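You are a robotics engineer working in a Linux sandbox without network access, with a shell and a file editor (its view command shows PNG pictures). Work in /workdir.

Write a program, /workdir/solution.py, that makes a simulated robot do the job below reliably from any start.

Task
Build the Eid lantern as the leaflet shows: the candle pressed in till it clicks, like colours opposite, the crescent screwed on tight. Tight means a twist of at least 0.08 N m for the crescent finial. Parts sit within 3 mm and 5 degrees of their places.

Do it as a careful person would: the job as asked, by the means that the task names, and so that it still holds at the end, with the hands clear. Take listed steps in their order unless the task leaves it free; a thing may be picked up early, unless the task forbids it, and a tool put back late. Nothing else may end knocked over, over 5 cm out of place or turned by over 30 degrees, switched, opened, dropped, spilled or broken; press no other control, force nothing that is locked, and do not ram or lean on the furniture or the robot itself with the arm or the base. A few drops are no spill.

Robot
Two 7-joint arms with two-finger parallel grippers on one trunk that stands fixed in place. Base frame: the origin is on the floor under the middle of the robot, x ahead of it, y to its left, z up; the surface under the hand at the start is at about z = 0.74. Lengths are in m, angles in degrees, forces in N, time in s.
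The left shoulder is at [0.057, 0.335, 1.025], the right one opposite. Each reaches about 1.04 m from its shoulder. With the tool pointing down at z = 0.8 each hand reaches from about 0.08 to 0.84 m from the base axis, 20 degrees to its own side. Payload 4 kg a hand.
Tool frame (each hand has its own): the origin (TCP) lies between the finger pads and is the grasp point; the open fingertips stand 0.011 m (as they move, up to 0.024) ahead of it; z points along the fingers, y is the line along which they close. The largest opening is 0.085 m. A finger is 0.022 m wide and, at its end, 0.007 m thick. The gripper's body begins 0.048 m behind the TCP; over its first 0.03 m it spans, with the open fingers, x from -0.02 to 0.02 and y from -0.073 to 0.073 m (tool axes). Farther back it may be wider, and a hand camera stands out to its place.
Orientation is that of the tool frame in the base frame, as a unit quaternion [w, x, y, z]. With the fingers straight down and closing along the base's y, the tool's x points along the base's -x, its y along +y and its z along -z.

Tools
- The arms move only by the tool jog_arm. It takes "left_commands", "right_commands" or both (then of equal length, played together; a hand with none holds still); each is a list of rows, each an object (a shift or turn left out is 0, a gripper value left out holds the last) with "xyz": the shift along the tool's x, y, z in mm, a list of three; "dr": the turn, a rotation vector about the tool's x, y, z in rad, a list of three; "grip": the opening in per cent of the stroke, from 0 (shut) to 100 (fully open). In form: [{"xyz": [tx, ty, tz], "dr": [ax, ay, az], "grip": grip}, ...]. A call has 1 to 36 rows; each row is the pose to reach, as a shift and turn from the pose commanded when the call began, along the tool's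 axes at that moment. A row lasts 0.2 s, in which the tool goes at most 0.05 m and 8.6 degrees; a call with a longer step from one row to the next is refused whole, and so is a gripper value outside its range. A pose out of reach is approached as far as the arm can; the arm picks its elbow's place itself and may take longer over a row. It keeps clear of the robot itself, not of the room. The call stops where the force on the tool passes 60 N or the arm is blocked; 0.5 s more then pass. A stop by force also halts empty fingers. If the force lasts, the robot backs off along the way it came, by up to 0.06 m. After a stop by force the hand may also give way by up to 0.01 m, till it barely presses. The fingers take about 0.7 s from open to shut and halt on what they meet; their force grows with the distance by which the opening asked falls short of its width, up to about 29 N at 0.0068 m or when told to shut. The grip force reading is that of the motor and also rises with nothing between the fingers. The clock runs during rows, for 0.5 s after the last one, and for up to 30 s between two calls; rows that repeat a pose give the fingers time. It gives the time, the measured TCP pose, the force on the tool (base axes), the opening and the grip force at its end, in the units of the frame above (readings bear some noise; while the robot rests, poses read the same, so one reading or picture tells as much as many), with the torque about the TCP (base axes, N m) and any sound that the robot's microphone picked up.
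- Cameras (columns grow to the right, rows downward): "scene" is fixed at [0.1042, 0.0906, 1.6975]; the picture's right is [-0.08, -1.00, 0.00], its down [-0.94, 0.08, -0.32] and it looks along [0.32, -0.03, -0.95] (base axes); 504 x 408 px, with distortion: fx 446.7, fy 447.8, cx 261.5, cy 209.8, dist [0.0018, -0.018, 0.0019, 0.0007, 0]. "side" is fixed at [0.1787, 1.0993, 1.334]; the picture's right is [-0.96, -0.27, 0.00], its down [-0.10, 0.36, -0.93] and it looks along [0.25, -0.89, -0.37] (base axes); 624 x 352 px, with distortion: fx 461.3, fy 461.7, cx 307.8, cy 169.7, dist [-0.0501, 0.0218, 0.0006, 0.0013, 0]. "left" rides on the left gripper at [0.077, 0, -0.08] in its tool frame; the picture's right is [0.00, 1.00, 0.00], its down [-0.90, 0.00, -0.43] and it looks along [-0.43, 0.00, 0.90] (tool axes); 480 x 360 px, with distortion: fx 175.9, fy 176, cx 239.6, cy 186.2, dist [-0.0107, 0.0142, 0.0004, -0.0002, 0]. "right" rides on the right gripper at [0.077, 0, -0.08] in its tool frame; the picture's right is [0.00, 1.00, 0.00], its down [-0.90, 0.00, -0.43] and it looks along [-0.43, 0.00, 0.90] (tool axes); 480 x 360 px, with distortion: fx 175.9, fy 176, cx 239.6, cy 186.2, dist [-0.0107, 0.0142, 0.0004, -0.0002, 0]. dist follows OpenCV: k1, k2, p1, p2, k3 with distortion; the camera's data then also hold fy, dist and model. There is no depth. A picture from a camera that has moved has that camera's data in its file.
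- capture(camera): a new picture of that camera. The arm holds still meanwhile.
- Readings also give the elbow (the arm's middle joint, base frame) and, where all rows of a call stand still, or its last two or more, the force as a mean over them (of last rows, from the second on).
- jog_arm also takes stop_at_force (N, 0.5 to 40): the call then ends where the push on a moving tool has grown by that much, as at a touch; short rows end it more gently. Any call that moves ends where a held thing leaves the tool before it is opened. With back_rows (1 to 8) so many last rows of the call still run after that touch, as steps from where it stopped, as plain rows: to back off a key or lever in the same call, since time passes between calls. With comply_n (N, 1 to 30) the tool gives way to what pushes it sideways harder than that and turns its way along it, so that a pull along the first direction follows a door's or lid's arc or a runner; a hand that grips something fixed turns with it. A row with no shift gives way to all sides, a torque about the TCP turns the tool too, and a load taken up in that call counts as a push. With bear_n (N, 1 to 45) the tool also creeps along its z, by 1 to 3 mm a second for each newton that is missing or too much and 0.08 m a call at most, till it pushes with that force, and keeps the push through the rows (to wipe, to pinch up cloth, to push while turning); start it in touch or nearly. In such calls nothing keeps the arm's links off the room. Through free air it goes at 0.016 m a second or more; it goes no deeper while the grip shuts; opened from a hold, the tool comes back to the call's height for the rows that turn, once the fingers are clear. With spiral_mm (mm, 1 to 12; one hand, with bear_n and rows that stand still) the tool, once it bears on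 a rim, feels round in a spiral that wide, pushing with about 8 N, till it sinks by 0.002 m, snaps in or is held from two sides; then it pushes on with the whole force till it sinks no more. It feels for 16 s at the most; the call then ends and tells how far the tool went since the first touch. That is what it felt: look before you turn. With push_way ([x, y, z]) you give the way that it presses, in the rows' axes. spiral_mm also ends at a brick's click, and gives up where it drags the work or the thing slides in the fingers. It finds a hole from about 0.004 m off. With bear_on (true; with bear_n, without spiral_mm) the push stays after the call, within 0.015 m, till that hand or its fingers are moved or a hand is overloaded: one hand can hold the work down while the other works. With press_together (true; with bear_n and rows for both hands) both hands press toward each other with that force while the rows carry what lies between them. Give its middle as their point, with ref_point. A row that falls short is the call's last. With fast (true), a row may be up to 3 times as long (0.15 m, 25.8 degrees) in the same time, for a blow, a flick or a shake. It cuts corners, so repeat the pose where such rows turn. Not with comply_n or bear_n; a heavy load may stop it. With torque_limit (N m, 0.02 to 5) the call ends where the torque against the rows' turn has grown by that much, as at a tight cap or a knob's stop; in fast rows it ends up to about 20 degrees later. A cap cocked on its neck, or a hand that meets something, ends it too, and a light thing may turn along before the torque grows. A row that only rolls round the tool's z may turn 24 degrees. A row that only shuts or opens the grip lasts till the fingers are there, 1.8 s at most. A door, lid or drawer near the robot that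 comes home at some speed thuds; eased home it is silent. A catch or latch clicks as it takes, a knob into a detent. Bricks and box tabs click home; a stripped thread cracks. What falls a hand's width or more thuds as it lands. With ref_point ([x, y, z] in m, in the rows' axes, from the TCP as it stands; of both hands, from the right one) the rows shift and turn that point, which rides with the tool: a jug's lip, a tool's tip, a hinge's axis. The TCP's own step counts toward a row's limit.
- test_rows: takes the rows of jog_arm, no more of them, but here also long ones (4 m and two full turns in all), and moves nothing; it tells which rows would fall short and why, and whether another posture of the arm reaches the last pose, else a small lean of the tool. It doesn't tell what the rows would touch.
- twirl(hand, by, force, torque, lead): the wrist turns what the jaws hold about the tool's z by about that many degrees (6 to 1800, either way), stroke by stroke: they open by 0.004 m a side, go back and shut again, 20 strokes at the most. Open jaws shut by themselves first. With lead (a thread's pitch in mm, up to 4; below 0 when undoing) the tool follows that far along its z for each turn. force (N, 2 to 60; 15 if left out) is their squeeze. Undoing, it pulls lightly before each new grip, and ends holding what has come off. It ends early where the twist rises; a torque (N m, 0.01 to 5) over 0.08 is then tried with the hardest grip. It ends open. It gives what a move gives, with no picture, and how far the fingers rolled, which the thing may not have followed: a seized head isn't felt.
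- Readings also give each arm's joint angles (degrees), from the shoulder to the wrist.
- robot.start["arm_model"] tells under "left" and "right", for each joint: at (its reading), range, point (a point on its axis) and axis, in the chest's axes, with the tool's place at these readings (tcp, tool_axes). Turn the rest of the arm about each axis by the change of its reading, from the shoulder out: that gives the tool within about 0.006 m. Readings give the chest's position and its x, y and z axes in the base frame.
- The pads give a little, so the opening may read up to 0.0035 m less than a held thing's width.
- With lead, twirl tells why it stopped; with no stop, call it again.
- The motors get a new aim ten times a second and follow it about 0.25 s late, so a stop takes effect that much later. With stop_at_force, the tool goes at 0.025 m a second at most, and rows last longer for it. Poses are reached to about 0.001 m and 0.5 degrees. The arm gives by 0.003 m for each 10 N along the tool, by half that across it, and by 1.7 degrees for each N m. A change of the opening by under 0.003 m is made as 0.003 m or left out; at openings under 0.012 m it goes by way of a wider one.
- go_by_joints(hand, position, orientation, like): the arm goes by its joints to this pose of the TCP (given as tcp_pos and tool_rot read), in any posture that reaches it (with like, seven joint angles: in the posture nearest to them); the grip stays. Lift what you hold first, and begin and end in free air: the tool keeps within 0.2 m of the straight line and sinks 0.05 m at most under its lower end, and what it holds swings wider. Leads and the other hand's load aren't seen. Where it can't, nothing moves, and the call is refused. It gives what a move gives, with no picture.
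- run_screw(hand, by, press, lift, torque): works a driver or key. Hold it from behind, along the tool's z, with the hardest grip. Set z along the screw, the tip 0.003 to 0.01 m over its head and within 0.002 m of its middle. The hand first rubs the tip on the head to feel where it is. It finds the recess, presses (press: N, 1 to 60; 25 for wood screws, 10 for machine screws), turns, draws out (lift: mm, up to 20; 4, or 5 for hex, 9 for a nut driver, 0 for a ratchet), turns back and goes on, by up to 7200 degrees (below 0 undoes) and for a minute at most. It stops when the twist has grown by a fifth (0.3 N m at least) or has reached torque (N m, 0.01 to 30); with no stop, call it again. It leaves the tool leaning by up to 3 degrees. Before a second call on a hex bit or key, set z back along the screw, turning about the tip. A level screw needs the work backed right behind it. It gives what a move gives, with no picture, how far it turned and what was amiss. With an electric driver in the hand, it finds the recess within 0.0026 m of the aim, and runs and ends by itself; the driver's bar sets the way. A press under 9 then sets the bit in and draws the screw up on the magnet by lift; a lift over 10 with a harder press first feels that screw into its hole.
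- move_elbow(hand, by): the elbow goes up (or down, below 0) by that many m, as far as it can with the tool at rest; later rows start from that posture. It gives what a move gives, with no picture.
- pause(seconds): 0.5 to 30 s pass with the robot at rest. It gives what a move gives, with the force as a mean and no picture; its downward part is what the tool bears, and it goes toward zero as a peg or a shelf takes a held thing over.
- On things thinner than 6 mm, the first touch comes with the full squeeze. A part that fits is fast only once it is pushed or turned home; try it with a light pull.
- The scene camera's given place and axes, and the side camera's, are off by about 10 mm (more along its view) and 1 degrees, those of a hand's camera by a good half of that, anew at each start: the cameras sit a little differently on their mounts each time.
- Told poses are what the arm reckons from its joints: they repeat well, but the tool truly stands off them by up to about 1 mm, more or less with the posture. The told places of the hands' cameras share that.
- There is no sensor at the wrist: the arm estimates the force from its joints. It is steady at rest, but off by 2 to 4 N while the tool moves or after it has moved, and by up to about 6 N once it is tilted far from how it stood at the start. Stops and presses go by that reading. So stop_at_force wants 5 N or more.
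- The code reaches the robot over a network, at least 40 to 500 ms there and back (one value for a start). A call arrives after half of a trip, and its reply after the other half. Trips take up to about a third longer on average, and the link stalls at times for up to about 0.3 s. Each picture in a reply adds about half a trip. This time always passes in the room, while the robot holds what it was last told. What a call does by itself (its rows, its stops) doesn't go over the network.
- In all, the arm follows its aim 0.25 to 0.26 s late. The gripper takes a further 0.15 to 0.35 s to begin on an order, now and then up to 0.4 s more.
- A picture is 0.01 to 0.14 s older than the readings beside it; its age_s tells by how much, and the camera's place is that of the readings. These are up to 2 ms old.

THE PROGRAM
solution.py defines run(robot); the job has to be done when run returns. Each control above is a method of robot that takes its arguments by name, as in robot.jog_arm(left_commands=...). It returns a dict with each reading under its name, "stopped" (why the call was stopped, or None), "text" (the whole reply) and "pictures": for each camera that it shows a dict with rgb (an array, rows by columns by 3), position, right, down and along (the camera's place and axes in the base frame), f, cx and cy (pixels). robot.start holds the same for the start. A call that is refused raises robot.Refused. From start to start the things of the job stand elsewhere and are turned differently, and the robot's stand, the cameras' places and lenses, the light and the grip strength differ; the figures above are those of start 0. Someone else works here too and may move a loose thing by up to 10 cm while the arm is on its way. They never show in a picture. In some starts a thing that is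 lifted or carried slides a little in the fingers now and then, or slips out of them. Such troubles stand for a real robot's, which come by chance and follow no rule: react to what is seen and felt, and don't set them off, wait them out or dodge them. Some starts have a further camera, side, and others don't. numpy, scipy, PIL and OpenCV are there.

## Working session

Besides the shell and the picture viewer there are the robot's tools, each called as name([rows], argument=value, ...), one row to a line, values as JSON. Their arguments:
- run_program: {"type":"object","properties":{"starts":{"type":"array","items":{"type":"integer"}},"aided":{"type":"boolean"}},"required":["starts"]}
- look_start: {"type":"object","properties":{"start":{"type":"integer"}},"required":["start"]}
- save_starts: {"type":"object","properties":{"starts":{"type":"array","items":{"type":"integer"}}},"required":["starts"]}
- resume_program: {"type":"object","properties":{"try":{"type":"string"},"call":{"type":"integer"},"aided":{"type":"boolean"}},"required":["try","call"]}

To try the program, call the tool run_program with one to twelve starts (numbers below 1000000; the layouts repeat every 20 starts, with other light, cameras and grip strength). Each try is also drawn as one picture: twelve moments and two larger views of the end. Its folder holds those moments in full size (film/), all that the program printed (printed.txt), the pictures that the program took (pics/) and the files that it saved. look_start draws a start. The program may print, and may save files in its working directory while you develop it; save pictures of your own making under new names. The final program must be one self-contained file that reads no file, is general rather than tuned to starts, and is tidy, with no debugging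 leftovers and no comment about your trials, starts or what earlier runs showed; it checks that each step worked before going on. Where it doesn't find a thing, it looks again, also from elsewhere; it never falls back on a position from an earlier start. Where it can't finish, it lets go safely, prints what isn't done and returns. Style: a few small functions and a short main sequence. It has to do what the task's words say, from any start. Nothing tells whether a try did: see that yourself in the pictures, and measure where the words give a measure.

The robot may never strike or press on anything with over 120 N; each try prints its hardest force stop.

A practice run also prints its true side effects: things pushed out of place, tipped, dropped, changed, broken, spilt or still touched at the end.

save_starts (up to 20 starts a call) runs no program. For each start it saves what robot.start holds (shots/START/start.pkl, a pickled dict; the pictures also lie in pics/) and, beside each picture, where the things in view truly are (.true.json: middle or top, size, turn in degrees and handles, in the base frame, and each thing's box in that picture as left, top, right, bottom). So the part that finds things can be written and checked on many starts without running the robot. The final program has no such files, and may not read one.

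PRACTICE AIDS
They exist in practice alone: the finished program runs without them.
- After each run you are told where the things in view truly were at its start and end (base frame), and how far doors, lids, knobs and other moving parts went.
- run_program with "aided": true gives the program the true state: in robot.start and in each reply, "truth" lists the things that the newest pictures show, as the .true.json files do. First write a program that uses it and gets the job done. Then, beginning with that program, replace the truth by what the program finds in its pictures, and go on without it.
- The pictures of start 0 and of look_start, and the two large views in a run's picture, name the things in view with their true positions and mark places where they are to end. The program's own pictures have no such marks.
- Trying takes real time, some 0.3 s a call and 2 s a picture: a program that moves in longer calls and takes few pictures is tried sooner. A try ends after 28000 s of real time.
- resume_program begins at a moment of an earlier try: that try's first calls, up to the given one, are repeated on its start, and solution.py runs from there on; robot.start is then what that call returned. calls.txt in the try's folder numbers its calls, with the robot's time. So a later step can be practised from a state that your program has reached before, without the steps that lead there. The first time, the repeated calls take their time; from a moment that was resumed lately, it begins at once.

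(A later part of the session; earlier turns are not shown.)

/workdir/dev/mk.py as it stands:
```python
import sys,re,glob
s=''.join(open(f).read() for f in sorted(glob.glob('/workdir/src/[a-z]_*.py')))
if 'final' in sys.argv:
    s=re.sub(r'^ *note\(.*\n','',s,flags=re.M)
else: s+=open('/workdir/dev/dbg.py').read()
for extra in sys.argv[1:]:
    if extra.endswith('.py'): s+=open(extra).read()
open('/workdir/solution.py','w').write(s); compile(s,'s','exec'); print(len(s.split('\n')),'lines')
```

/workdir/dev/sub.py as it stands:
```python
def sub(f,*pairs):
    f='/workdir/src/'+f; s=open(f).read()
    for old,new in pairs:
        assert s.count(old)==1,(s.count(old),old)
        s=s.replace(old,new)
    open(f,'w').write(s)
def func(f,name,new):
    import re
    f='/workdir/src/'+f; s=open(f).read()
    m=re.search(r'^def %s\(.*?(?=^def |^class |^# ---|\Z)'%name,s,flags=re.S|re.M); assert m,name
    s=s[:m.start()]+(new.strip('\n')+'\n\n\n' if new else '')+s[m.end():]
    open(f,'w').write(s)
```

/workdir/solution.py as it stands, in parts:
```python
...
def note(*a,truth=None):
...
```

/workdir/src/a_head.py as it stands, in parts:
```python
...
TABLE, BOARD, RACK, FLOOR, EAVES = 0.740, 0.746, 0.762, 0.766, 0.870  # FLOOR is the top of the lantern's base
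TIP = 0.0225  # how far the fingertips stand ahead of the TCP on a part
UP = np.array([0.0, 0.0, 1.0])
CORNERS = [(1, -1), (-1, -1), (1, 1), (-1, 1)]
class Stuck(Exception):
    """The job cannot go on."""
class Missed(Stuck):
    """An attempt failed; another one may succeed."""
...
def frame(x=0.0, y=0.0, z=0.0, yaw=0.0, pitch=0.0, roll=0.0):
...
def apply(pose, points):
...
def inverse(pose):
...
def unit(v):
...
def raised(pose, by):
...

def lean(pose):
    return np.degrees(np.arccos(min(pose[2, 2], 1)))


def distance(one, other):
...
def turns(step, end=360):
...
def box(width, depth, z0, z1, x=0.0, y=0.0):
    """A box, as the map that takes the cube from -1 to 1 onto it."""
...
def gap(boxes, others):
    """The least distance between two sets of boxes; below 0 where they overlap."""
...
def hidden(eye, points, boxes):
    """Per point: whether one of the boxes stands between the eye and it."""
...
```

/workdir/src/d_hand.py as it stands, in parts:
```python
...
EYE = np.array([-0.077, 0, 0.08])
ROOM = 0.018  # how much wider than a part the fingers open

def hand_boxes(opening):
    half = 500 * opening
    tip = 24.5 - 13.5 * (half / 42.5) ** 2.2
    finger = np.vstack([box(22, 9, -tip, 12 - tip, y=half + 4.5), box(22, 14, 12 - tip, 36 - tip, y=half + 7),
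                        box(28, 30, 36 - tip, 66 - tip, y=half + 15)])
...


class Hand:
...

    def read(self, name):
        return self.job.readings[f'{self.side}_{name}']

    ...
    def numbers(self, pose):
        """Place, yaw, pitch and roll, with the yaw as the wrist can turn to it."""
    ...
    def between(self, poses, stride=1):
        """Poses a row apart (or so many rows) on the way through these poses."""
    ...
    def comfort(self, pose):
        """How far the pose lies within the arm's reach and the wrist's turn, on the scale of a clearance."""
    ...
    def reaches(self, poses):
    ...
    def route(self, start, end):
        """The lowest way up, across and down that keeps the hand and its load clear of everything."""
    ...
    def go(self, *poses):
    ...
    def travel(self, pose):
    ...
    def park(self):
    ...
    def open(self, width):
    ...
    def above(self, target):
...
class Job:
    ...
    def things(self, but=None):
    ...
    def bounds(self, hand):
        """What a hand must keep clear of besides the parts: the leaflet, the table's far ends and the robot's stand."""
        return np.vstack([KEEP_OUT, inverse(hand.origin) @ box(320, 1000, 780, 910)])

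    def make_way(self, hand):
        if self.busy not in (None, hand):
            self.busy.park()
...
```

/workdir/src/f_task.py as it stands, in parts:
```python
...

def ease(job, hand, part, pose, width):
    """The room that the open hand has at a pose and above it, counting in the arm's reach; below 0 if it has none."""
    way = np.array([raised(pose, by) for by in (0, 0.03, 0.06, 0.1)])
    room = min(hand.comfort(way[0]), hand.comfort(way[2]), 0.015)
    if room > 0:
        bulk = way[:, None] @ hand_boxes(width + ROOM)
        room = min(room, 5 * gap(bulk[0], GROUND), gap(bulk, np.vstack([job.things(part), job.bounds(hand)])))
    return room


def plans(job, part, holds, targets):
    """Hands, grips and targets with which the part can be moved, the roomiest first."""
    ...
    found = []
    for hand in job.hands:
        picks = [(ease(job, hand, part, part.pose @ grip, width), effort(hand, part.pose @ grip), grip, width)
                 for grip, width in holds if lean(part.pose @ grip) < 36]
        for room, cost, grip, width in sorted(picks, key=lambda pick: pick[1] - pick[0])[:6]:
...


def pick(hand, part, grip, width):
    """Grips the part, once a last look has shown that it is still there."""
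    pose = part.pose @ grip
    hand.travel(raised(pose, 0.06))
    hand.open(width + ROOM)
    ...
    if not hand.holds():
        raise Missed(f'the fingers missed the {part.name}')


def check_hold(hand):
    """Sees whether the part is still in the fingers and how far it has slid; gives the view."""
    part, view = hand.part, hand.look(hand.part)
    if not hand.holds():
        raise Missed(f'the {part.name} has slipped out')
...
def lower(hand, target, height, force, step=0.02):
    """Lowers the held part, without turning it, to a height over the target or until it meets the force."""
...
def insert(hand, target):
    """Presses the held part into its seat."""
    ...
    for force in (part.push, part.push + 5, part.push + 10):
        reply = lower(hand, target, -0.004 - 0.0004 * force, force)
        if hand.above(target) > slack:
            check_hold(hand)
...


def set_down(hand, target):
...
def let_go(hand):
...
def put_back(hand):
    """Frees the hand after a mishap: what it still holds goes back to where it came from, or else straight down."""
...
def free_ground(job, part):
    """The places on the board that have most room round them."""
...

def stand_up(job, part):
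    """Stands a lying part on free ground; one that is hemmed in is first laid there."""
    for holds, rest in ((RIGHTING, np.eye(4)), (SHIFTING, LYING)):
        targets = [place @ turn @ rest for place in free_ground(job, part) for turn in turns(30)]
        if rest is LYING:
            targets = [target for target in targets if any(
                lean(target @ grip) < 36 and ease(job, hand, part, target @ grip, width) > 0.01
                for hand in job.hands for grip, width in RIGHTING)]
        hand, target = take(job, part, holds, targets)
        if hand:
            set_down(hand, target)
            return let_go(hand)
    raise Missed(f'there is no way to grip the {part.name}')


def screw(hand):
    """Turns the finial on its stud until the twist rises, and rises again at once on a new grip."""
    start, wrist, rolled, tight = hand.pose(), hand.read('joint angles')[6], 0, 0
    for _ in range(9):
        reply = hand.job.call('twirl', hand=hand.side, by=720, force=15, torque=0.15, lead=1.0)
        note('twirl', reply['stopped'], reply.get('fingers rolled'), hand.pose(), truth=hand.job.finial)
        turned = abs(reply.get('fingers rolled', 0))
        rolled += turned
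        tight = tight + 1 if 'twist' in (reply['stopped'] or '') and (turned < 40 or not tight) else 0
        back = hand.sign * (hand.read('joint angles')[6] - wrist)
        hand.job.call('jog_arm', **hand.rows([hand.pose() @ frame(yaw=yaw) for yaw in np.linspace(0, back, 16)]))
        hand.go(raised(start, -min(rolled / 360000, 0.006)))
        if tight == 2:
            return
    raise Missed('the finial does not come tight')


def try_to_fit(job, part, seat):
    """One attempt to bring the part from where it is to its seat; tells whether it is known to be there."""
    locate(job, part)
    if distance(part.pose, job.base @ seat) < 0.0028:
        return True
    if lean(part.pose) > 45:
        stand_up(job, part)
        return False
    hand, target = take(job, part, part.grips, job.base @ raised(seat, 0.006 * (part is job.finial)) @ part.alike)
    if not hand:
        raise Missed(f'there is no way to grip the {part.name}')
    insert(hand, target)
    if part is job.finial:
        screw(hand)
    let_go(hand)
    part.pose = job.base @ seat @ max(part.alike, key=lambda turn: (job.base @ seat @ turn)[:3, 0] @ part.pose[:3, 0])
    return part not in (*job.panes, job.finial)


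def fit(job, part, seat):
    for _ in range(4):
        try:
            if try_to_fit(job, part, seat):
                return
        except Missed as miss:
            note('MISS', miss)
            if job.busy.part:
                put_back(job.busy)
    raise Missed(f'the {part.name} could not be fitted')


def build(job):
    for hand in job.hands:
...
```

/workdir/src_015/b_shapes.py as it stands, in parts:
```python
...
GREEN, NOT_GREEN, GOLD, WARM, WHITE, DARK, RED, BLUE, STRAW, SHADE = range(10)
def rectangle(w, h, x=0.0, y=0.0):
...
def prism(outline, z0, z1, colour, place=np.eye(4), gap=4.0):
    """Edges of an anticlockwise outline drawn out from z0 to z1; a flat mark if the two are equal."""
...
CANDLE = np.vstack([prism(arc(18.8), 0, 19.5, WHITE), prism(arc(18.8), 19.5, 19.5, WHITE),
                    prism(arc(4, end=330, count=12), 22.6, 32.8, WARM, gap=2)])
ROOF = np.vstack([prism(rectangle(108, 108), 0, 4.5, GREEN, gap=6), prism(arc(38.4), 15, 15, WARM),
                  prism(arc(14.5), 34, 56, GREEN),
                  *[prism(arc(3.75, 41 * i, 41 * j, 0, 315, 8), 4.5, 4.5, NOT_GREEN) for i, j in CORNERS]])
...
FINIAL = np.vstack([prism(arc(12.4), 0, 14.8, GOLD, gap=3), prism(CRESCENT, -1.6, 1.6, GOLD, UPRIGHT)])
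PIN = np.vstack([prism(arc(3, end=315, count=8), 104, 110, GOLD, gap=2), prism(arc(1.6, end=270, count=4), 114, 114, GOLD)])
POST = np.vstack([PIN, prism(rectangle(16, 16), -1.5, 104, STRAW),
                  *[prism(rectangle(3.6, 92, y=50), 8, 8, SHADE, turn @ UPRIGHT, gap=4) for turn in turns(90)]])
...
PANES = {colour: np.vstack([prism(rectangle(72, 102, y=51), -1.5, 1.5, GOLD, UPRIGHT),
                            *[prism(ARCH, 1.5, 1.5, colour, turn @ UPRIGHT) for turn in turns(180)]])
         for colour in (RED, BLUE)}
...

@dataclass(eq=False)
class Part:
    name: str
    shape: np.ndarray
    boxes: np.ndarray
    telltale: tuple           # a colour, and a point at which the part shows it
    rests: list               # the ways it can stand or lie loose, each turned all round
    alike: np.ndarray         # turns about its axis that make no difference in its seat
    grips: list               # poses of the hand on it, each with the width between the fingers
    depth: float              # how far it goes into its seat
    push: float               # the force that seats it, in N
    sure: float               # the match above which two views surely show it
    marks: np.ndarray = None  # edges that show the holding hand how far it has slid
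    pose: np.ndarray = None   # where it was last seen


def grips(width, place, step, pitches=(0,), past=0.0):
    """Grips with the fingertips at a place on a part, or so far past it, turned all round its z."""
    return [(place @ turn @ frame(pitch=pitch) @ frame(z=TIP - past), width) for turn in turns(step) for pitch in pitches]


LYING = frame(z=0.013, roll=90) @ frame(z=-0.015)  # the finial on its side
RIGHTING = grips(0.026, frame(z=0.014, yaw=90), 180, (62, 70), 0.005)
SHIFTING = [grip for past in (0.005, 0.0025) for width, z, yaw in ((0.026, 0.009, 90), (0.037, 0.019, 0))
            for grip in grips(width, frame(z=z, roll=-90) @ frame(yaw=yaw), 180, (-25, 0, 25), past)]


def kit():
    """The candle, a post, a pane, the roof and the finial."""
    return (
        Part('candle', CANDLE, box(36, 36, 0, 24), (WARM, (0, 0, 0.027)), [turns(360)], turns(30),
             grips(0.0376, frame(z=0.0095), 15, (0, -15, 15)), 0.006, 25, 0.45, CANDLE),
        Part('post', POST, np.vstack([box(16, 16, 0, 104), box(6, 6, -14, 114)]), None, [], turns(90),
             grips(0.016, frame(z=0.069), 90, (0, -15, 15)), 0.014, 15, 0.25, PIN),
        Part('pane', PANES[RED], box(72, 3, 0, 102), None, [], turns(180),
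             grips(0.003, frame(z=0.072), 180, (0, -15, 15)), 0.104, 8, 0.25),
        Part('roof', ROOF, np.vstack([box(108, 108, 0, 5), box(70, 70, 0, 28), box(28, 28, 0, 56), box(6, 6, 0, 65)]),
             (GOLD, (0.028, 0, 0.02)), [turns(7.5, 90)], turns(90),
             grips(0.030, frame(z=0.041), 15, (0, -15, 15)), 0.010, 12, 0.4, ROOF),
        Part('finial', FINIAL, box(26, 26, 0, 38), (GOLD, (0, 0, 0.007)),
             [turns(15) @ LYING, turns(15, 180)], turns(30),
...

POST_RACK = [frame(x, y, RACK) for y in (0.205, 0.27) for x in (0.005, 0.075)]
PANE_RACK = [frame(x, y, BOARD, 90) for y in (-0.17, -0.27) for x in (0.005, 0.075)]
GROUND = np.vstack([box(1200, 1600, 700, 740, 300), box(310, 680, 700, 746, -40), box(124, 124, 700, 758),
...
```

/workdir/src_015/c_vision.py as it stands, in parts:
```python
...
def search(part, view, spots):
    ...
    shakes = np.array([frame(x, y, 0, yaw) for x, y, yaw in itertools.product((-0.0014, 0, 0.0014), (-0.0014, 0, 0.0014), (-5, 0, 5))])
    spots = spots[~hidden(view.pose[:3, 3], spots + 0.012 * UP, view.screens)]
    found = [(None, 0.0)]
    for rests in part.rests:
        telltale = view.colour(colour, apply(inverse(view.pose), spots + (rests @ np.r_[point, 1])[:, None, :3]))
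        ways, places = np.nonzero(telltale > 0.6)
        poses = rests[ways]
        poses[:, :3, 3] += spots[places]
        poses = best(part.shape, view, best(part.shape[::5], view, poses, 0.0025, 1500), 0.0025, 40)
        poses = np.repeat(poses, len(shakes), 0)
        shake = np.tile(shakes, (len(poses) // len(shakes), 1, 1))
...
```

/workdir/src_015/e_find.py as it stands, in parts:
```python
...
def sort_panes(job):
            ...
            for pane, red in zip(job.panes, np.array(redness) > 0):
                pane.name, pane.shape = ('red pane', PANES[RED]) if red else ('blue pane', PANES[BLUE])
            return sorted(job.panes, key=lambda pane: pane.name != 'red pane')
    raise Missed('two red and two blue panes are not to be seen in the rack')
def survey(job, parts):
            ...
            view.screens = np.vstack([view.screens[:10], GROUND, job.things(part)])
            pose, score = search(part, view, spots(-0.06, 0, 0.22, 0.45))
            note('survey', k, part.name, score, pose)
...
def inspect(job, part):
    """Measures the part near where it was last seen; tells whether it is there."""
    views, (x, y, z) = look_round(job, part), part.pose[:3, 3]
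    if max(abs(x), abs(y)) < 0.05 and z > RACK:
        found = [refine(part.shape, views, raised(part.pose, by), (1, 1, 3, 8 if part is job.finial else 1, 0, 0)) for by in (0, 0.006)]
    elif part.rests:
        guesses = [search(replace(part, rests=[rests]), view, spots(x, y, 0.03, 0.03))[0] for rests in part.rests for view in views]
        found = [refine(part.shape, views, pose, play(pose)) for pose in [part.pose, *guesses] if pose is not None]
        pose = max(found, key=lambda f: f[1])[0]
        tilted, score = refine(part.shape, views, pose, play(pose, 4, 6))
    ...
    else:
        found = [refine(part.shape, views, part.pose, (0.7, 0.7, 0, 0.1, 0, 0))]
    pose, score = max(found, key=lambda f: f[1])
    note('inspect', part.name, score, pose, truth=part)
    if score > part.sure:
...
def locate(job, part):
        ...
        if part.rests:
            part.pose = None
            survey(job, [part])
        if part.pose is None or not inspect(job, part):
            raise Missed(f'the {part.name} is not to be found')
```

View /workdir/v/m.png

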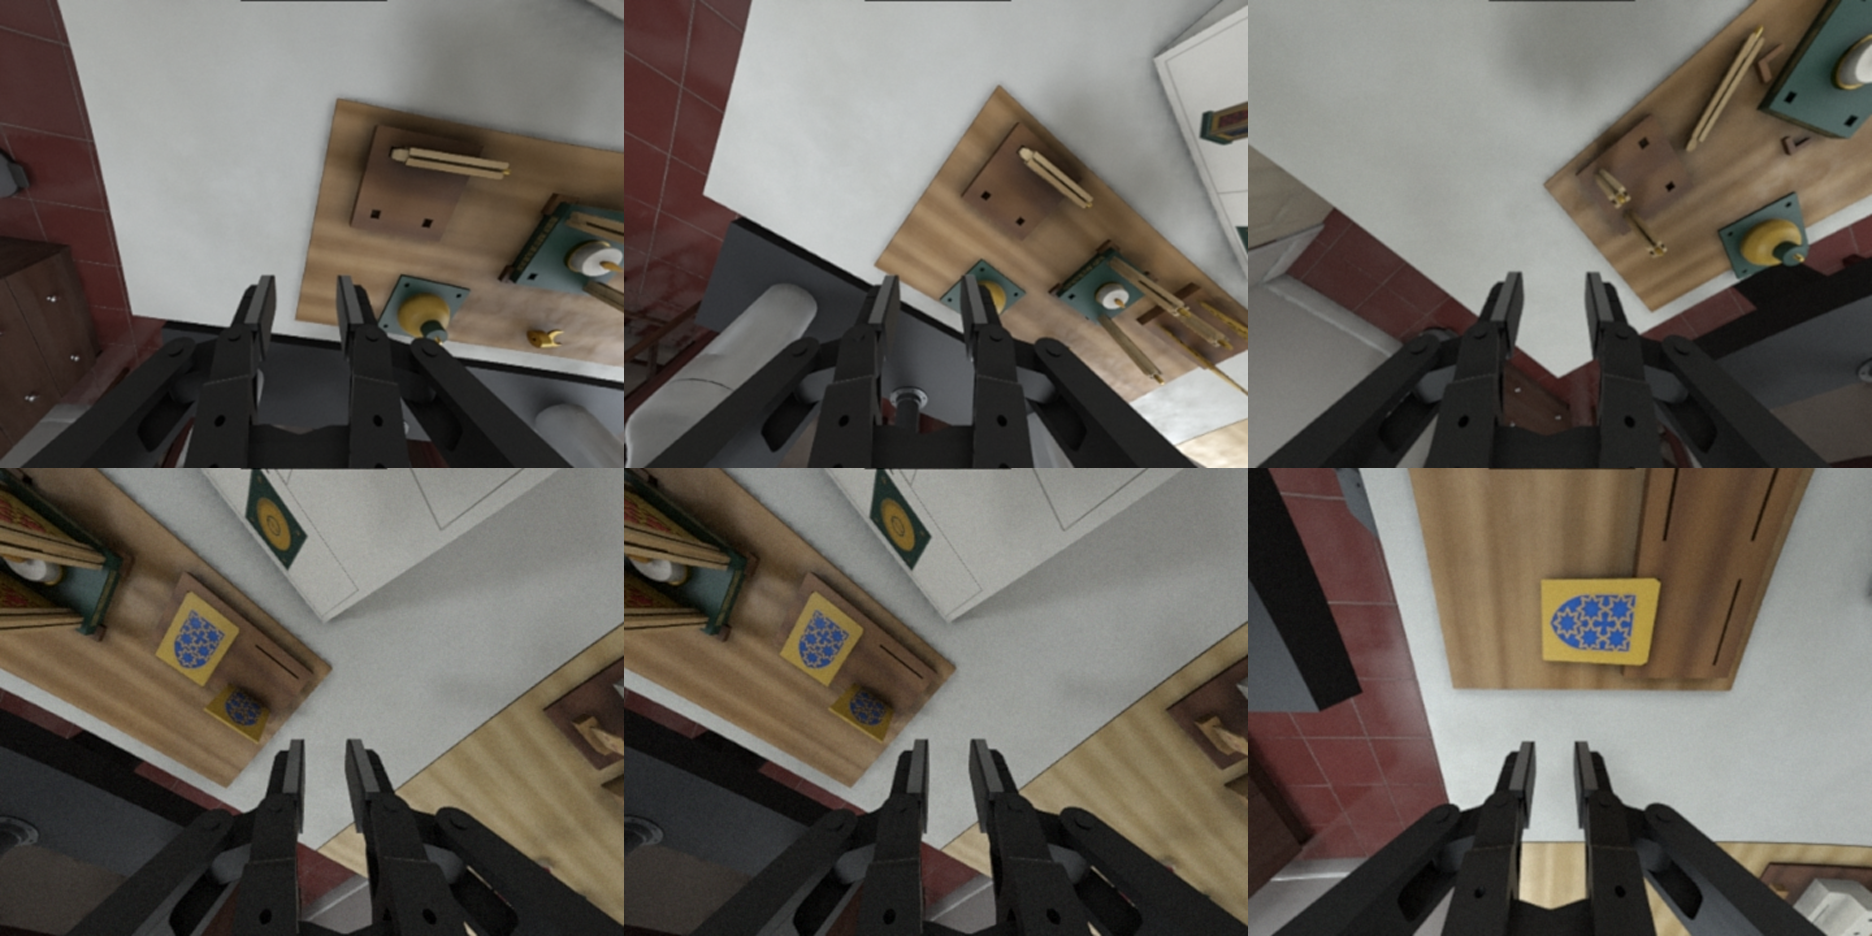

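```bash
cd /workdir && for s in 1 2 4 6 7 8 9; do grep -A12 "plan finial .* \[.*1.0 .*True" runs/019_start$s/log.txt | grep -E "lower (3|-6.4) " | awk '{printf "%s %s %s %s %s | ", $4,$5,$6,$7,$11} END{print ""}'; done; for s in 1 2 3 4 6 7 8 9; do grep -E "lower (1|-14) " runs/019_start$s/log.txt | awk '{printf "%s z%s %s %s F%s| ", $4,$7,$11,$12,$15} END{print ""}'; done; grep -hE "lower (9|-10) " runs/019_start[1234]/log.txt | awk '{printf "%s z%s %s F%s| ", $4,$7,$11,$15} END{print ""}'; sed -n '/^6[0-9] /p' runs/019_start7/calls.txt | head -3; grep -n " 11[0-4]\.[0-9] s\| 10[5-9]\.[0-9] s" runs/019_start7/calls.txt; cat dev/mock.py | head -50
```

```text
3 [-1.0 -0.1 3.7 False | -6.4 [-0.0 -0.3 0.7 True | 
3 [-0.6 0.2 4.6 False | -6.4 [-0.2 -0.2 4.2 True | 
3 [0.4 0.4 3.2 False | -6.4 [-0.4 0.4 1.7 True | 
3 [0.1 0.3 3.3 False | -6.4 [0.7 -0.1 0.7 True | 
3 [-0.3 -0.1 3.0 False | -6.4 [0.4 -0.4 2.1 True | 
3 [-0.1 -0.0 2.9 False | -6.4 [-0.5 -0.0 2.0 True | 
3 [-0.7 -0.4 3.7 False | -6.4 [-0.4 0.1 0.5 True | 
1 z1.8 False False F-0.2]| -14 z0.6 True True F0.8]| 
1 z1.6 False False F0.6]| -14 z-0.0 True True F1.1]| 
1 z1.9 False False F1.1]| -14 z0.4 True True F0.4]| 
1 z1.6 False False F3.3]| -14 z-0.6 False True F24.3]| 
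1 z1.8 False False F2.5]| -14 z0.9 True True F1.2]| 
1 z1.7 False False F1.6]| -14 z0.2 False True F24.7]| 
1 z1.7 False False F3.2]| -14 z0.2 True True F3.6]| 
1 z1.4 False False F1.0]| -14 z0.3 True True F1.7]| 
9 z9.2 False F0.2]| -10 z1.2 True F1.0]| 9 z8.5 False F0.4]| -10 z0.5 True F0.4]| 9 z9.0 False F-0.1]| -10 z-0.2 True F1.3]| 9 z8.4 False F-0.1]| -10 z-0.1 True F0.8]| 9 z8.8 False F1.4]| -10 z1.1 False F14.9]| 9 z9.7 False F-0.8]| -10 z0.4 True F1.5]| 9 z9.7 False F0.0]| -10 z0.6 True F-0.4]| 9 z9.4 False F1.9]| -10 z-0.4 True F2.2]| 9 z9.2 False F2.6]| -10 z0.8 True F1.4]| 9 z8.8 False F1.7]| -10 z-0.1 True F1.6]| 9 z8.8 False F1.6]| -10 z-0.7 True F3.3]| 9 z9.8 False F1.4]| -10 z1.0 True F4.0]| 9 z8.6 False F-0.2]| -10 z0.3 True F0.4]| 9 z9.1 False F-0.2]| -10 z-1.5 True F-0.2]| 9 z9.3 False F0.3]| -10 z-1.1 True F-0.8]| 9 z9.1 False F-0.5]| -10 z-0.9 True F0.6]| 
60 118.6 s jog_arm
61 118.8 s capture
62 120.9 s jog_arm
55:55 106.0 s jog_arm
56:56 108.3 s jog_arm
57:57 113.1 s jog_arm
import sys,json,glob,time,pickle
exec(open('/workdir/solution.py').read())
def note(*a,**k): pass
np.set_printoptions(suppress=True,precision=3,linewidth=200)
class Fake:
    Refused=KeyError
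    def __init__(s,n): s.start=pickle.load(open(f'/workdir/shots/{n}/start.pkl','rb'))
def layout(n):
    T={}
    for f in glob.glob(f'/workdir/shots/{n}/pics/*.true.json'):
        for x in json.load(open(f))['things']: T[x['name']]=x
    job=Job(Fake(n)); b=T['lantern base']['centre']
    for h in job.hands: h.origin=frame(b[0],b[1])
    def at(k): c=T[k]['centre']; return c[0]-b[0],c[1]-b[1],c[2],T[k]['yaw']
    job.candle.pose=frame(*at('battery candle'))@frame(z=-0.018); job.roof.pose=frame(*at('lantern roof'))@frame(z=-0.032)
    job.finial.pose=frame(*at('crescent finial'))@frame(roll=90)@frame(z=-0.019)
    return job
def show(job,part,targets,tag):
    t=time.time(); P=plans(job,part,{'stand':RIGHTING,'LAY':SHIFTING}.get(tag,part.grips),targets); t=time.time()-t
    if not P: print('   ',tag,'NONE'); return None
    room,hand,grip,width,target=P[0]; t1=time.time()
    nv=[len(viewpoints(job,h,part)) for h in job.hands]; t2=time.time()
    hand.part,hand.held=part,inverse(grip); job.readings[hand.side+'_opening']=width
    way=hand.route(part.pose@grip,target@grip); hand.part=None
    if room<0.0095 or tag in sys.argv: print('   ',tag,hand.side,'room %.1f'%(room*1000),hand.numbers(part.pose@grip)[3:].round(),hand.numbers(target@grip).round(2),'w',width,'h %.2f'%way[0][2,3],nv,'%.1f %.1f %.1f'%(t,t2-t1,time.time()-t2))
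    part.pose=target; return target
if __name__=='__main__':
  for n in [int(a) for a in sys.argv[1:] if a.isdigit()] or range(19):
    job=layout(n); print(n); B=frame(z=FLOOR)
    show(job,job.candle,B@job.candle.alike,'candle')
    for post,(i,j) in zip(job.posts,CORNERS): show(job,post,B@frame(.041*i,.041*j)@post.alike,'post')
    for pane,yaw in zip([job.panes[k] for k in (0,3,1,2)],(-90,90,0,180)): show(job,pane,B@frame(yaw=yaw)@frame(y=.041)@pane.alike,'pane')
    show(job,job.roof,frame(z=EAVES)@job.roof.alike,'roof'); f=job.finial
    for k in range(2):
        if show(job,f,[p@t for p in free_ground(job,f) for t in turns(30)],'stand') is not None: break
        show(job,f,[p@t@frame(0,0,0.013,roll=90)@frame(z=-0.015) for p in free_ground(job,f) for t in turns(30)],'LAY')
    show(job,f,frame(z=0.932)@f.alike,'finial')
```

```bash
cd /workdir && python3 - <<'E'
import sys; sys.path.insert(0,'dev')
from sub import *
sub('a_head.py',('''def lean(pose):''','''def backed(pose, by):
    """A hand's pose drawn back as nearly upward as the part between its fingers allows."""
    return frame(*by * unit(UP - pose[2, 1] * pose[:3, 1])) @ pose


def lean(pose):'''),('np.degrees(np.arccos(min(pose[2, 2], 1)))','np.degrees(np.arccos(np.clip(pose[2, 2], -1, 1)))'))
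s=open('src/a_head.py').read().rstrip('\n')+'\n\n\n'; open('src/a_head.py','w').write(s)
s=open('src/b_shapes.py').read()
a=s.index('@dataclass'); b=s.index('POST_RACK =')
s=s[:a]+'''@dataclass(eq=False)
class Part:
    name: str
    shape: np.ndarray
    boxes: np.ndarray
    telltale: tuple           # a colour, and a point at which the part shows it
    rests: list               # the ways it can stand or lie loose, each turned all round
    alike: np.ndarray         # turns about its axis that make no difference in its seat
    grips: list               # poses of the hand on it, each with the width between the fingers
    depth: float              # how far it goes into its seat
    push: float               # the force that seats it, in N
    sure: float               # the match above which two views surely show it
    marks: np.ndarray = None  # edges that show the holding hand how far it has slid
    righting: list = ()       # grips by which it can be turned upright when it lies
    shifting: list = ()       # further grips by which it can then at least be moved
    pose: np.ndarray = None   # where it was last seen


def grips(width, place, step, pitches=(0,), past=0.0):
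    """Grips with the fingertips at a place on a part, or so far past it, turned all round its z."""
    tip = frame(z=fingertip(width) - past)
    return [(place @ turn @ frame(pitch=pitch) @ tip, width) for turn in turns(step) for pitch in pitches]


def fingertip(opening):
    """How far the fingertips stand ahead of the TCP."""
    return 0.0245 - 0.0135 * (opening / 0.085) ** 2.2


def side_grips(width, heights, pasts, step=360, pitches=(0,), yaw=90):
    """Grips from above on a lying part, with the camera toward its top."""
    return [grip for z in heights for past in pasts
            for grip in grips(width, frame(z=z, roll=-90) @ frame(yaw=yaw), step, pitches, past)]


def fallen(thickness, height, props):
    """The ways a part can lie: each with its middle raised by so much and its top tilted up by so many degrees."""
    return [turns(6) @ frame(z=thickness / 2 + lift, roll=90 - tilt) @ frame(z=-height / 2) for lift, tilt in props]


def kit():
    """The candle, a post, a pane, the roof and the finial."""
    leans, props = (0, -15, 15), [(0, 0), (0.016, 0), (0.009, 10), (0.009, -10)]
    candle = Part('candle', CANDLE, box(36, 36, 0, 24), (WARM, (0, 0, 0.027)), [turns(360)], turns(30),
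                  grips(0.0376, frame(z=0.0097), 15, leans), 0.006, 25, 0.45, CANDLE)
    post = Part('post', POST, np.vstack([box(16, 16, 0, 104), box(6, 6, -14, 114)]), (STRAW, (0.005, 0.008, 0.05)),
                fallen(0.016, 0.1, props), turns(90), grips(0.016, frame(z=0.0675), 90, leans), 0.014, 15, 0.25, PIN,
                side_grips(0.016, (0.04, 0.02), (0.005,)), side_grips(0.016, (0.05, 0.02, 0.085), (0.005,), 180, (0, -25, 25)))
    pane = Part('pane', PANES[RED], box(72, 3, 0, 102), None,
                fallen(0.003, 0.102, [*props, (0.035, 42)]), turns(180), grips(0.003, frame(z=0.07), 180, leans), 0.104, 8, 0.25, None,
                side_grips(0.072, (0.045, 0.035, 0.02), (0.002,)), side_grips(0.072, (0.05, 0.035, 0.02, 0.07, 0.088), (0.002,), 180, (0, -25, 25)))
    roof = Part('roof', ROOF, np.vstack([box(108, 108, 0, 5), box(70, 70, 0, 28), box(28, 28, 0, 56), box(6, 6, 0, 65)]),
                (GOLD, (0.028, 0, 0.02)), [turns(7.5, 90)], turns(90), grips(0.030, frame(z=0.0405), 15, leans), 0.010, 12, 0.4, ROOF)
    finial = Part('finial', FINIAL, box(26, 26, 0, 38), (GOLD, (0, 0, 0.007)),
                  [fallen(0.026, 0.03, [(0, 0)])[0][::2], turns(15, 180)], turns(30), grips(0.026, frame(z=0.0025), 180), 0.0053, 6, 0.4, FINIAL,
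                  grips(0.026, frame(z=0.014, yaw=90), 180, (62, 70), 0.006),
                  side_grips(0.026, (0.009,), (0.006, 0.0035), 180, (0, -25, 25)) + side_grips(0.037, (0.019,), (0.005, 0.0025), 180, (0, -25, 25), 0))
    return candle, post, pane, roof, finial


'''+s[b:]
s=s.replace("POST = np.vstack([PIN, prism(rectangle(16, 16), -1.5, 104, STRAW),","POST = np.vstack([PIN, prism(rectangle(16, 16), -1.5, 104, STRAW), prism(rectangle(9.4, 9.4), -14, -2, STRAW),")
open('src/b_shapes.py','w').write(s.lstrip('\n').rstrip('\n')+'\n\n\n')
sub('a_head.py',("TIP = 0.0225  # how far the fingertips stand ahead of the TCP on a part\n",""))
sub('c_vision.py',("""    spots = spots[~hidden(view.pose[:3, 3], spots + 0.012 * UP, view.screens)]
    found = [(None, 0.0)]
    for rests in part.rests:
        telltale = view.colour(colour, apply(inverse(view.pose), spots + (rests @ np.r_[point, 1])[:, None, :3]))
        ways, places = np.nonzero(telltale > 0.6)
        poses = rests[ways]
        poses[:, :3, 3] += spots[places]
""","""    found = [(None, 0.0)]
    for rests in part.rests:
        points = (rests @ np.r_[point, 1])[:, None, :3]
        bare = spots[~hidden(view.pose[:3, 3], spots + points[0] * UP, view.screens)]
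        ways, places = np.nonzero(view.colour(colour, apply(inverse(view.pose), bare + points)) > 0.6) if len(bare) else ([], [])
        poses = rests[ways]
        poses[:, :3, 3] += bare[places]
"""))
sub('d_hand.py',("""    half = 500 * opening
    tip = 24.5 - 13.5 * (half / 42.5) ** 2.2
""","""    half, tip = 500 * opening, 1000 * fingertip(opening)
"""),("""def hand_boxes(opening):
""","""def hand_boxes(opening):
    opening = np.clip(opening, 0, 0.085)
"""),
('''        return np.vstack([KEEP_OUT, inverse(hand.origin) @ box(320, 1000, 780, 910)])
''','''        helpers = [other.pose() @ hand_boxes(other.width) for other in self.hands if other is not hand and other.part]
        return np.vstack([KEEP_OUT, inverse(hand.origin) @ box(320, 1000, 780, 910), *helpers])
'''),('''the leaflet, the table's far ends and the robot's stand."""''','''the leaflet, the table's far ends, the robot's stand, a helping hand."""'''),
("if self.busy not in (None, hand):","if self.busy not in (None, hand) and not self.busy.part:"),
('''    def read(self, name):''','''    def other(self):
        return self.job.hands[self.side == 'left']

    def read(self, name):'''))
sub('e_find.py',("""                pane.name, pane.shape = ('red pane', PANES[RED]) if red else ('blue pane', PANES[BLUE])
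""","""                pane.name, colour = ('red pane', RED) if red else ('blue pane', BLUE)
                pane.shape, pane.telltale = PANES[colour], (colour, (0, 0.0015, 0.05))
"""),("spots(-0.06, 0, 0.22, 0.45)","spots(-0.04, 0, 0.24, 0.45)"),
("""    views, (x, y, z) = look_round(job, part), part.pose[:3, 3]
    if max(abs(x), abs(y)) < 0.05 and z > RACK:
""","""    views, upright = look_round(job, part), lean(part.pose) < 20
    x, y, z = (part.pose @ part.boxes)[0, :3, 3]
    if upright and max(abs(x), abs(y)) < 0.05:
"""),("""    elif part.rests:
        guesses""","""    elif upright and part in job.posts + job.panes:
        found = [refine(part.shape, views, part.pose, (0.7, 0.7, 0, 0.1, 0, 0))]
    else:
        guesses"""),("""    else:
        found = [refine(part.shape, views, part.pose, (0.7, 0.7, 0, 0.1, 0, 0))]
    pose, score = max""","""    pose, score = max"""),
("""        if part.rests:
            part.pose = None
            survey(job, [part])
""","""        part.pose = None
        survey(job, [part])
"""))
func('f_task.py','ease','''
def ease(job, hand, part, pose, width):
    """The room that the open hand has at a pose and behind it, counting in the arm's reach; below 0 if it has none."""
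    way = np.array([backed(pose, by) for by in (0, 0.03, 0.06, 0.1)])
    room = min(hand.comfort(way[0]), hand.comfort(way[2]), 0.015)
    if room > 0:
        bulk = way[:, None] @ hand_boxes(width + ROOM)
        room = min(room, 5 * gap(bulk[0], GROUND), gap(bulk, np.vstack([job.things(part), job.bounds(hand)])))
    return room
''')
sub('f_task.py',("def plans(job, part, holds, targets):","def plans(job, hands, part, holds, targets):"),("    for hand in job.hands:\n        picks","    for hand in hands:\n        picks"),
("if lean(part.pose @ grip) < 36]","if lean(part.pose @ grip) < 55]"),
("hand.travel(raised(pose, 0.06))","hand.travel(backed(pose, 0.06))"),
("""        raise Missed(f'the fingers missed the {part.name}')
""","""        raise Missed(f'the fingers missed the {part.name}')
    if hand.other().part:
        hand.home = hand.other().home
        let_go(hand.other())
        hand.other().go(hand.other().pose() @ frame(z=0.08))
        hand.other().park()
"""),
("""        reply = lower(hand, target, -0.004 - 0.0004 * force, force)
""","""        if hand.above(target) > 0.02:
            lower(hand, target, 0.01, force)
        reply = lower(hand, target, -0.001 * force, force, 0.002)
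"""))
func('f_task.py','take','''
def take(job, hands, part, holds, targets):
    """Picks the part up in a way that can bring it to one of the targets; gives the hand and that target."""
    for room, hand, grip, width, target in plans(job, hands, part, holds, targets)[:12]:
        job.make_way(hand)
        start, end = part.pose @ grip, target @ grip
        clear = max(start[2, 3] + 0.06, end[2, 3] + part.depth + 0.025)
        way = [*hand.route(hand.pose(), backed(start, 0.06)), start]
        if not hand.other().part:
            way += [raised(start, clear - start[2, 3]), raised(end, clear - end[2, 3]), end]
        ok = hand.reaches(way)
        note('plan', part.name, hand.side, room * 1000, hand.numbers(start), hand.numbers(end), ok)
        if ok:
            pick(hand, part, grip, width)
            return hand, target
    return None, None
''')
func('f_task.py','stand_up','''
def stand_up(job, part):
    """Stands the lying finial on free ground; tells whether it could be gripped for that."""
    hand, target = take(job, job.hands, part, part.righting, [place @ turn for place in free_ground(job, part) for turn in turns(30)])
    if hand:
        set_down(hand, target)
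        let_go(hand)
    return hand is not None


def hold_out(job, part):
    """Picks up a fallen post or pane and holds its top out to the other hand; gives that hand."""
    for hand in sorted(job.hands, key=lambda hand: -hand.sign * part.pose[1, 3]):
        meeting = inverse(hand.origin) @ frame(0.38, 0.04 * hand.sign, 0.95, 90 - 90 * hand.sign, roll=45)
        if take(job, [hand], part, part.righting, [meeting])[0]:
            hand.travel(meeting @ inverse(hand.held))
            view, pose = check_hold(hand), hand.pose() @ hand.held
            seen, score = refine(part.shape, [view], pose, (0.3, 2, 3, 0, 0, 2))
            note('held out', score, inverse(pose) @ seen, truth=part)
            part.pose = seen if score > part.sure else pose
            return hand.other()


def lay_out(job, part):
    """Lays a part that is hemmed in on free ground, turned so that it can be righted from there."""
    lying = part.rests[0][0]
    targets = [place @ turn @ lying for place in free_ground(job, part) for turn in turns(30)]
    targets = [target for target in targets if any(lean(target @ grip) < 55 and ease(job, hand, part, target @ grip, width) > 0.01
                                                   for hand in job.hands for grip, width in part.righting)]
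    hand, target = take(job, job.hands, part, part.shifting, targets)
    if not hand:
        raise Missed(f'there is no way to grip the {part.name}')
    set_down(hand, target)
    let_go(hand)
''')
func('f_task.py','try_to_fit','''
def try_to_fit(job, part, seat):
    """One attempt to bring the part from where it is to its seat; tells whether it is known to be there."""
    locate(job, part)
    if distance(part.pose, job.base @ seat) < 0.0028:
        return True
    targets = job.base @ raised(seat, 0.006 * (part is job.finial)) @ part.alike
    hand, target = take(job, job.hands, part, part.grips, targets)
    if not hand and part in job.posts + job.panes and (taker := hold_out(job, part)):
        hand, target = take(job, [taker], part, part.grips, targets)
        if not hand:
            raise Missed(f'the {taker.side} hand cannot take the {part.name} over')
    if not hand:
        if part is not job.finial or not stand_up(job, part):
            lay_out(job, part)
        return False
    insert(hand, target)
    if part is job.finial:
        screw(hand)
    let_go(hand)
    part.pose = job.base @ seat @ max(part.alike, key=lambda turn: (job.base @ seat @ turn)[:3, 0] @ part.pose[:3, 0])
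    return part not in (*job.panes, job.finial)
''')
func('f_task.py','fit','''
def fit(job, part, seat):
    for _ in range(10):
        try:
            if try_to_fit(job, part, seat):
                return
        except Missed as miss:
            note('MISS', miss)
            for hand in sorted(job.hands, key=lambda hand: hand is not job.busy):
                if hand.part:
                    put_back(hand)
    raise Missed(f'the {part.name} could not be fitted')
''')
E
python3 dev/mk.py; python3 - <<'E'
exec(open('/workdir/solution.py').read().split('# ---- development')[0])
np.set_printoptions(suppress=True,precision=3)
c,po,pa,r,f=kit()
for p in (po,pa,f):
    L=p.rests[0][0]; print(p.name,L[:3,3],L[:3,2]); g=L@p.righting[0][0]; print(g[:3,3],apply(g,EYE),lean(g))
for sign in (1,-1):
    M=frame(0.38,0.04*sign,0.95,90-90*sign,roll=45); print('z',M[:3,2],'y',M[:3,1])
    for p in (po,pa):
      for g,w in p.righting:
        G=M@g; print(p.name,G[:3,3],Rotation.from_matrix(G[:3,:3]).as_euler('ZYX',degrees=True),[round(1000*gap(G@hand_boxes(w),M@t@hand_boxes(tw+ROOM)),1) for t,tw in p.grips])
E
```

```text
1002 lines
post [0.    0.05  0.008] [ 0. -1.  0.]
[0.    0.01  0.027] [-0.    -0.067  0.107] 0.0
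pane [0.    0.051 0.001] [ 0. -1.  0.]
[0.    0.006 0.015] [-0.    -0.071  0.095] 0.0
finial [0.    0.015 0.013] [ 0. -1.  0.]
[ 0.    -0.007  0.028] [ 0.    -0.113  0.063] 27.999999999999996
z [ 0.    -0.707  0.707] y [0.    0.707 0.707]
post [0.38  0.025 0.992] [90. 45. -0.] [np.float64(14.2), np.float64(12.1), np.float64(12.1), np.float64(18.0), np.float64(16.1), np.float64(8.8), np.float64(14.2), np.float64(12.1), np.float64(12.1), np.float64(15.2), np.float64(-15.0), np.float64(16.1)]
post [0.38  0.039 0.978] [90. 45. -0.] [np.float64(15.2), np.float64(14.2), np.float64(14.2), np.float64(35.0), np.float64(35.4), np.float64(24.4), np.float64(15.2), np.float64(14.2), np.float64(14.2), np.float64(35.0), np.float64(5.0), np.float64(35.4)]
pane [0.38  0.017 0.991] [90. 45. -0.] [np.float64(8.1), np.float64(8.1), np.float64(8.1), np.float64(8.1), np.float64(8.1), np.float64(8.1)]
pane [0.38  0.025 0.984] [90. 45. -0.] [np.float64(8.1), np.float64(8.1), np.float64(8.1), np.float64(8.1), np.float64(8.1), np.float64(8.1)]
pane [0.38  0.035 0.973] [90. 45. -0.] [np.float64(18.0), np.float64(15.2), np.float64(15.2), np.float64(18.0), np.float64(15.2), np.float64(15.2)]
z [0.    0.707 0.707] y [-0.    -0.707  0.707]
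post [ 0.38  -0.025  0.992] [-90.  45.   0.] [np.float64(14.2), np.float64(12.1), np.float64(12.1), np.float64(18.0), np.float64(16.1), np.float64(8.8), np.float64(14.2), np.float64(12.1), np.float64(12.1), np.float64(15.2), np.float64(-15.0), np.float64(16.1)]
post [ 0.38  -0.039  0.978] [-90.  45.   0.] [np.float64(15.2), np.float64(14.2), np.float64(14.2), np.float64(35.0), np.float64(35.4), np.float64(24.4), np.float64(15.2), np.float64(14.2), np.float64(14.2), np.float64(35.0), np.float64(5.0), np.float64(35.4)]
pane [ 0.38  -0.017  0.991] [-90.  45.   0.] [np.float64(8.1), np.float64(8.1), np.float64(8.1), np.float64(8.1), np.float64(8.1), np.float64(8.1)]
pane [ 0.38  -0.025  0.984] [-90.  45.   0.] [np.float64(8.1), np.float64(8.1), np.float64(8.1), np.float64(8.1), np.float64(8.1), np.float64(8.1)]
pane [ 0.38  -0.035  0.973] [-90.  45.   0.] [np.float64(18.0), np.float64(15.2), np.float64(15.2), np.float64(18.0), np.float64(15.2), np.float64(15.2)]
```

```bash
cd /workdir && cat > dev/x_drop.py <<'E'

# ---- development only: lets parts go in mid-air to practise picking them up again
_enter=enter; _dropped=set()
DROP=dict(names=('post','pane'),stop='roof',p=1.0,far=0.3)
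_rng=[None]
def enter(hand,target,depth):
    part=hand.part; job=hand.job
    if _rng[0] is None: _rng[0]=np.random.default_rng(int(abs(job.robot.start['pictures']['scene']['rgb'].astype(int).sum()))%100000+SEED)
    rng=_rng[0]
    if part not in _dropped and part.name.split()[-1] in DROP['names']:
        _dropped.add(part)
        if rng.random()<DROP['p']:
            way=hand.route(hand.pose(),raised(target@inverse(hand.held),depth+0.025))
            pts=hand.between([way[0],way[1]]); k=int(rng.integers(0,3)) if rng.random()<DROP['far'] else -1
            to=way[0] if k<0 else pts[min(k,len(pts)-1)]
            hand.go(way[0],frame(*rng.normal(0,0.003,2))@to); hand.open(hand.width+0.01); hand.open(0)
            note('DROPPED',part.name,hand.pose())
            raise Missed('dropped for practice')
    return _enter(hand,target,depth)
_fit=fit
def fit(job,part,seat):
    if part.name==DROP['stop']: raise Stuck('end of practice')
    if part.name=='candle' and 'candle' not in DROP['names'] and DROP['stop']=='roof' and 0: return
    _fit(job,part,seat); note('FITTED',part.name)
SEED=0
E
python3 dev/mk.py dev/x_drop.py
```

```text
1027 lines
```

run_program(starts=[0,1], aided=true)

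```text
start 0: the program ran to its end; ended at 754 s after 223 calls; force stops 0; side effects: none; picture: runs/020_start0/film.png
truly, at the start (base frame, m): corner post middle [0.472, 0.277, 0.812], turned -90.0 degrees; corner post middle [0.472, 0.212, 0.812], turned -90.0 degrees; corner post middle [0.542, 0.277, 0.812], turned -90.0 degrees; corner post middle [0.542, 0.212, 0.812], turned -90.0 degrees; red window pane middle [0.472, -0.163, 0.797], turned -90.0 degrees; blue window pane middle [0.472, -0.263, 0.797], turned -90.0 degrees; red window pane middle [0.542, -0.263, 0.797], turned -90.0 degrees; blue window pane middle [0.542, -0.163, 0.797], turned -90.0 degrees; lantern roof middle [0.336, 0.188, 0.778], turned 121.0 degrees; battery candle middle [0.364, 0.05, 0.764], turned 23.0 degrees; crescent finial middle [0.326, -0.139, 0.759], turned 94.0 degrees; lantern jig middle [0.427, 0.007, 0.751], turned -90.0 degrees; lantern base middle [0.467, 0.007, 0.759], turned -90.0 degrees; leaflet middle [0.77, -0.041, 0.873], turned -104.0 degrees
truly, at the end (base frame, m): corner post middle [0.472, 0.277, 0.812], turned -90.0 degrees; corner post middle [0.476, 0.142, 0.81], turned -90.0 degrees; corner post middle [0.542, 0.277, 0.812], turned -90.0 degrees; corner post middle [0.542, 0.212, 0.812], turned -90.0 degrees; red window pane middle [0.472, -0.163, 0.797], turned -90.0 degrees; blue window pane middle [0.472, -0.263, 0.797], turned -90.0 degrees; red window pane middle [0.542, -0.263, 0.797], turned -90.0 degrees; blue window pane middle [0.542, -0.163, 0.797], turned -90.0 degrees; lantern roof middle [0.336, 0.188, 0.778], turned 121.0 degrees; battery candle middle [0.467, 0.007, 0.785], turned 19.0 degrees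; crescent finial middle [0.326, -0.137, 0.759], turned 94.0 degrees
The lantern is not finished: the post could not be fitted.

start 1: the program ran to its end; ended at 1480 s after 375 calls; force stops 0; side effects: none; picture: runs/020_start1/film.png
truly, at the start (base frame, m): corner post middle [0.422, 0.177, 0.812], turned -90.0 degrees; corner post middle [0.422, 0.112, 0.812], turned -90.0 degrees; corner post middle [0.492, 0.177, 0.812], turned -90.0 degrees; corner post middle [0.492, 0.112, 0.812], turned -90.0 degrees; red window pane middle [0.422, -0.263, 0.797], turned -90.0 degrees; blue window pane middle [0.422, -0.363, 0.797], turned -90.0 degrees; red window pane middle [0.492, -0.363, 0.797], turned -90.0 degrees; blue window pane middle [0.492, -0.263, 0.797], turned -90.0 degrees; lantern roof middle [0.281, 0.06, 0.778], turned 86.0 degrees; battery candle middle [0.26, -0.284, 0.764], turned -62.0 degrees; crescent finial middle [0.268, -0.149, 0.759], turned 16.0 degrees; leaflet middle [0.698, -0.105, 0.873], turned -102.0 degrees; lantern base middle [0.417, -0.093, 0.759], turned -90.0 degrees; lantern jig middle [0.377, -0.093, 0.751], turned -90.0 degrees
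truly, at the end (base frame, m): corner post middle [0.458, -0.052, 0.816], turned -91.0 degrees; corner post middle [0.457, -0.134, 0.816], turned -1.0 degrees; corner post middle [0.6, 0.168, 0.748], turned -32.0 degrees; corner post middle [0.375, -0.134, 0.816], turned -90.0 degrees; red window pane middle [0.422, -0.263, 0.797], turned -90.0 degrees; blue window pane middle [0.422, -0.363, 0.797], turned -90.0 degrees; red window pane middle [0.492, -0.363, 0.797], turned -90.0 degrees; blue window pane middle [0.492, -0.263, 0.797], turned -90.0 degrees; lantern roof middle [0.28, 0.06, 0.778], turned 86.0 degrees; battery candle middle [0.417, -0.093, 0.785], turned -58.0 degrees; crescent finial middle [0.27, -0.149, 0.759], turned 16.0 degrees
The lantern is not finished: the post could not be fitted.
```

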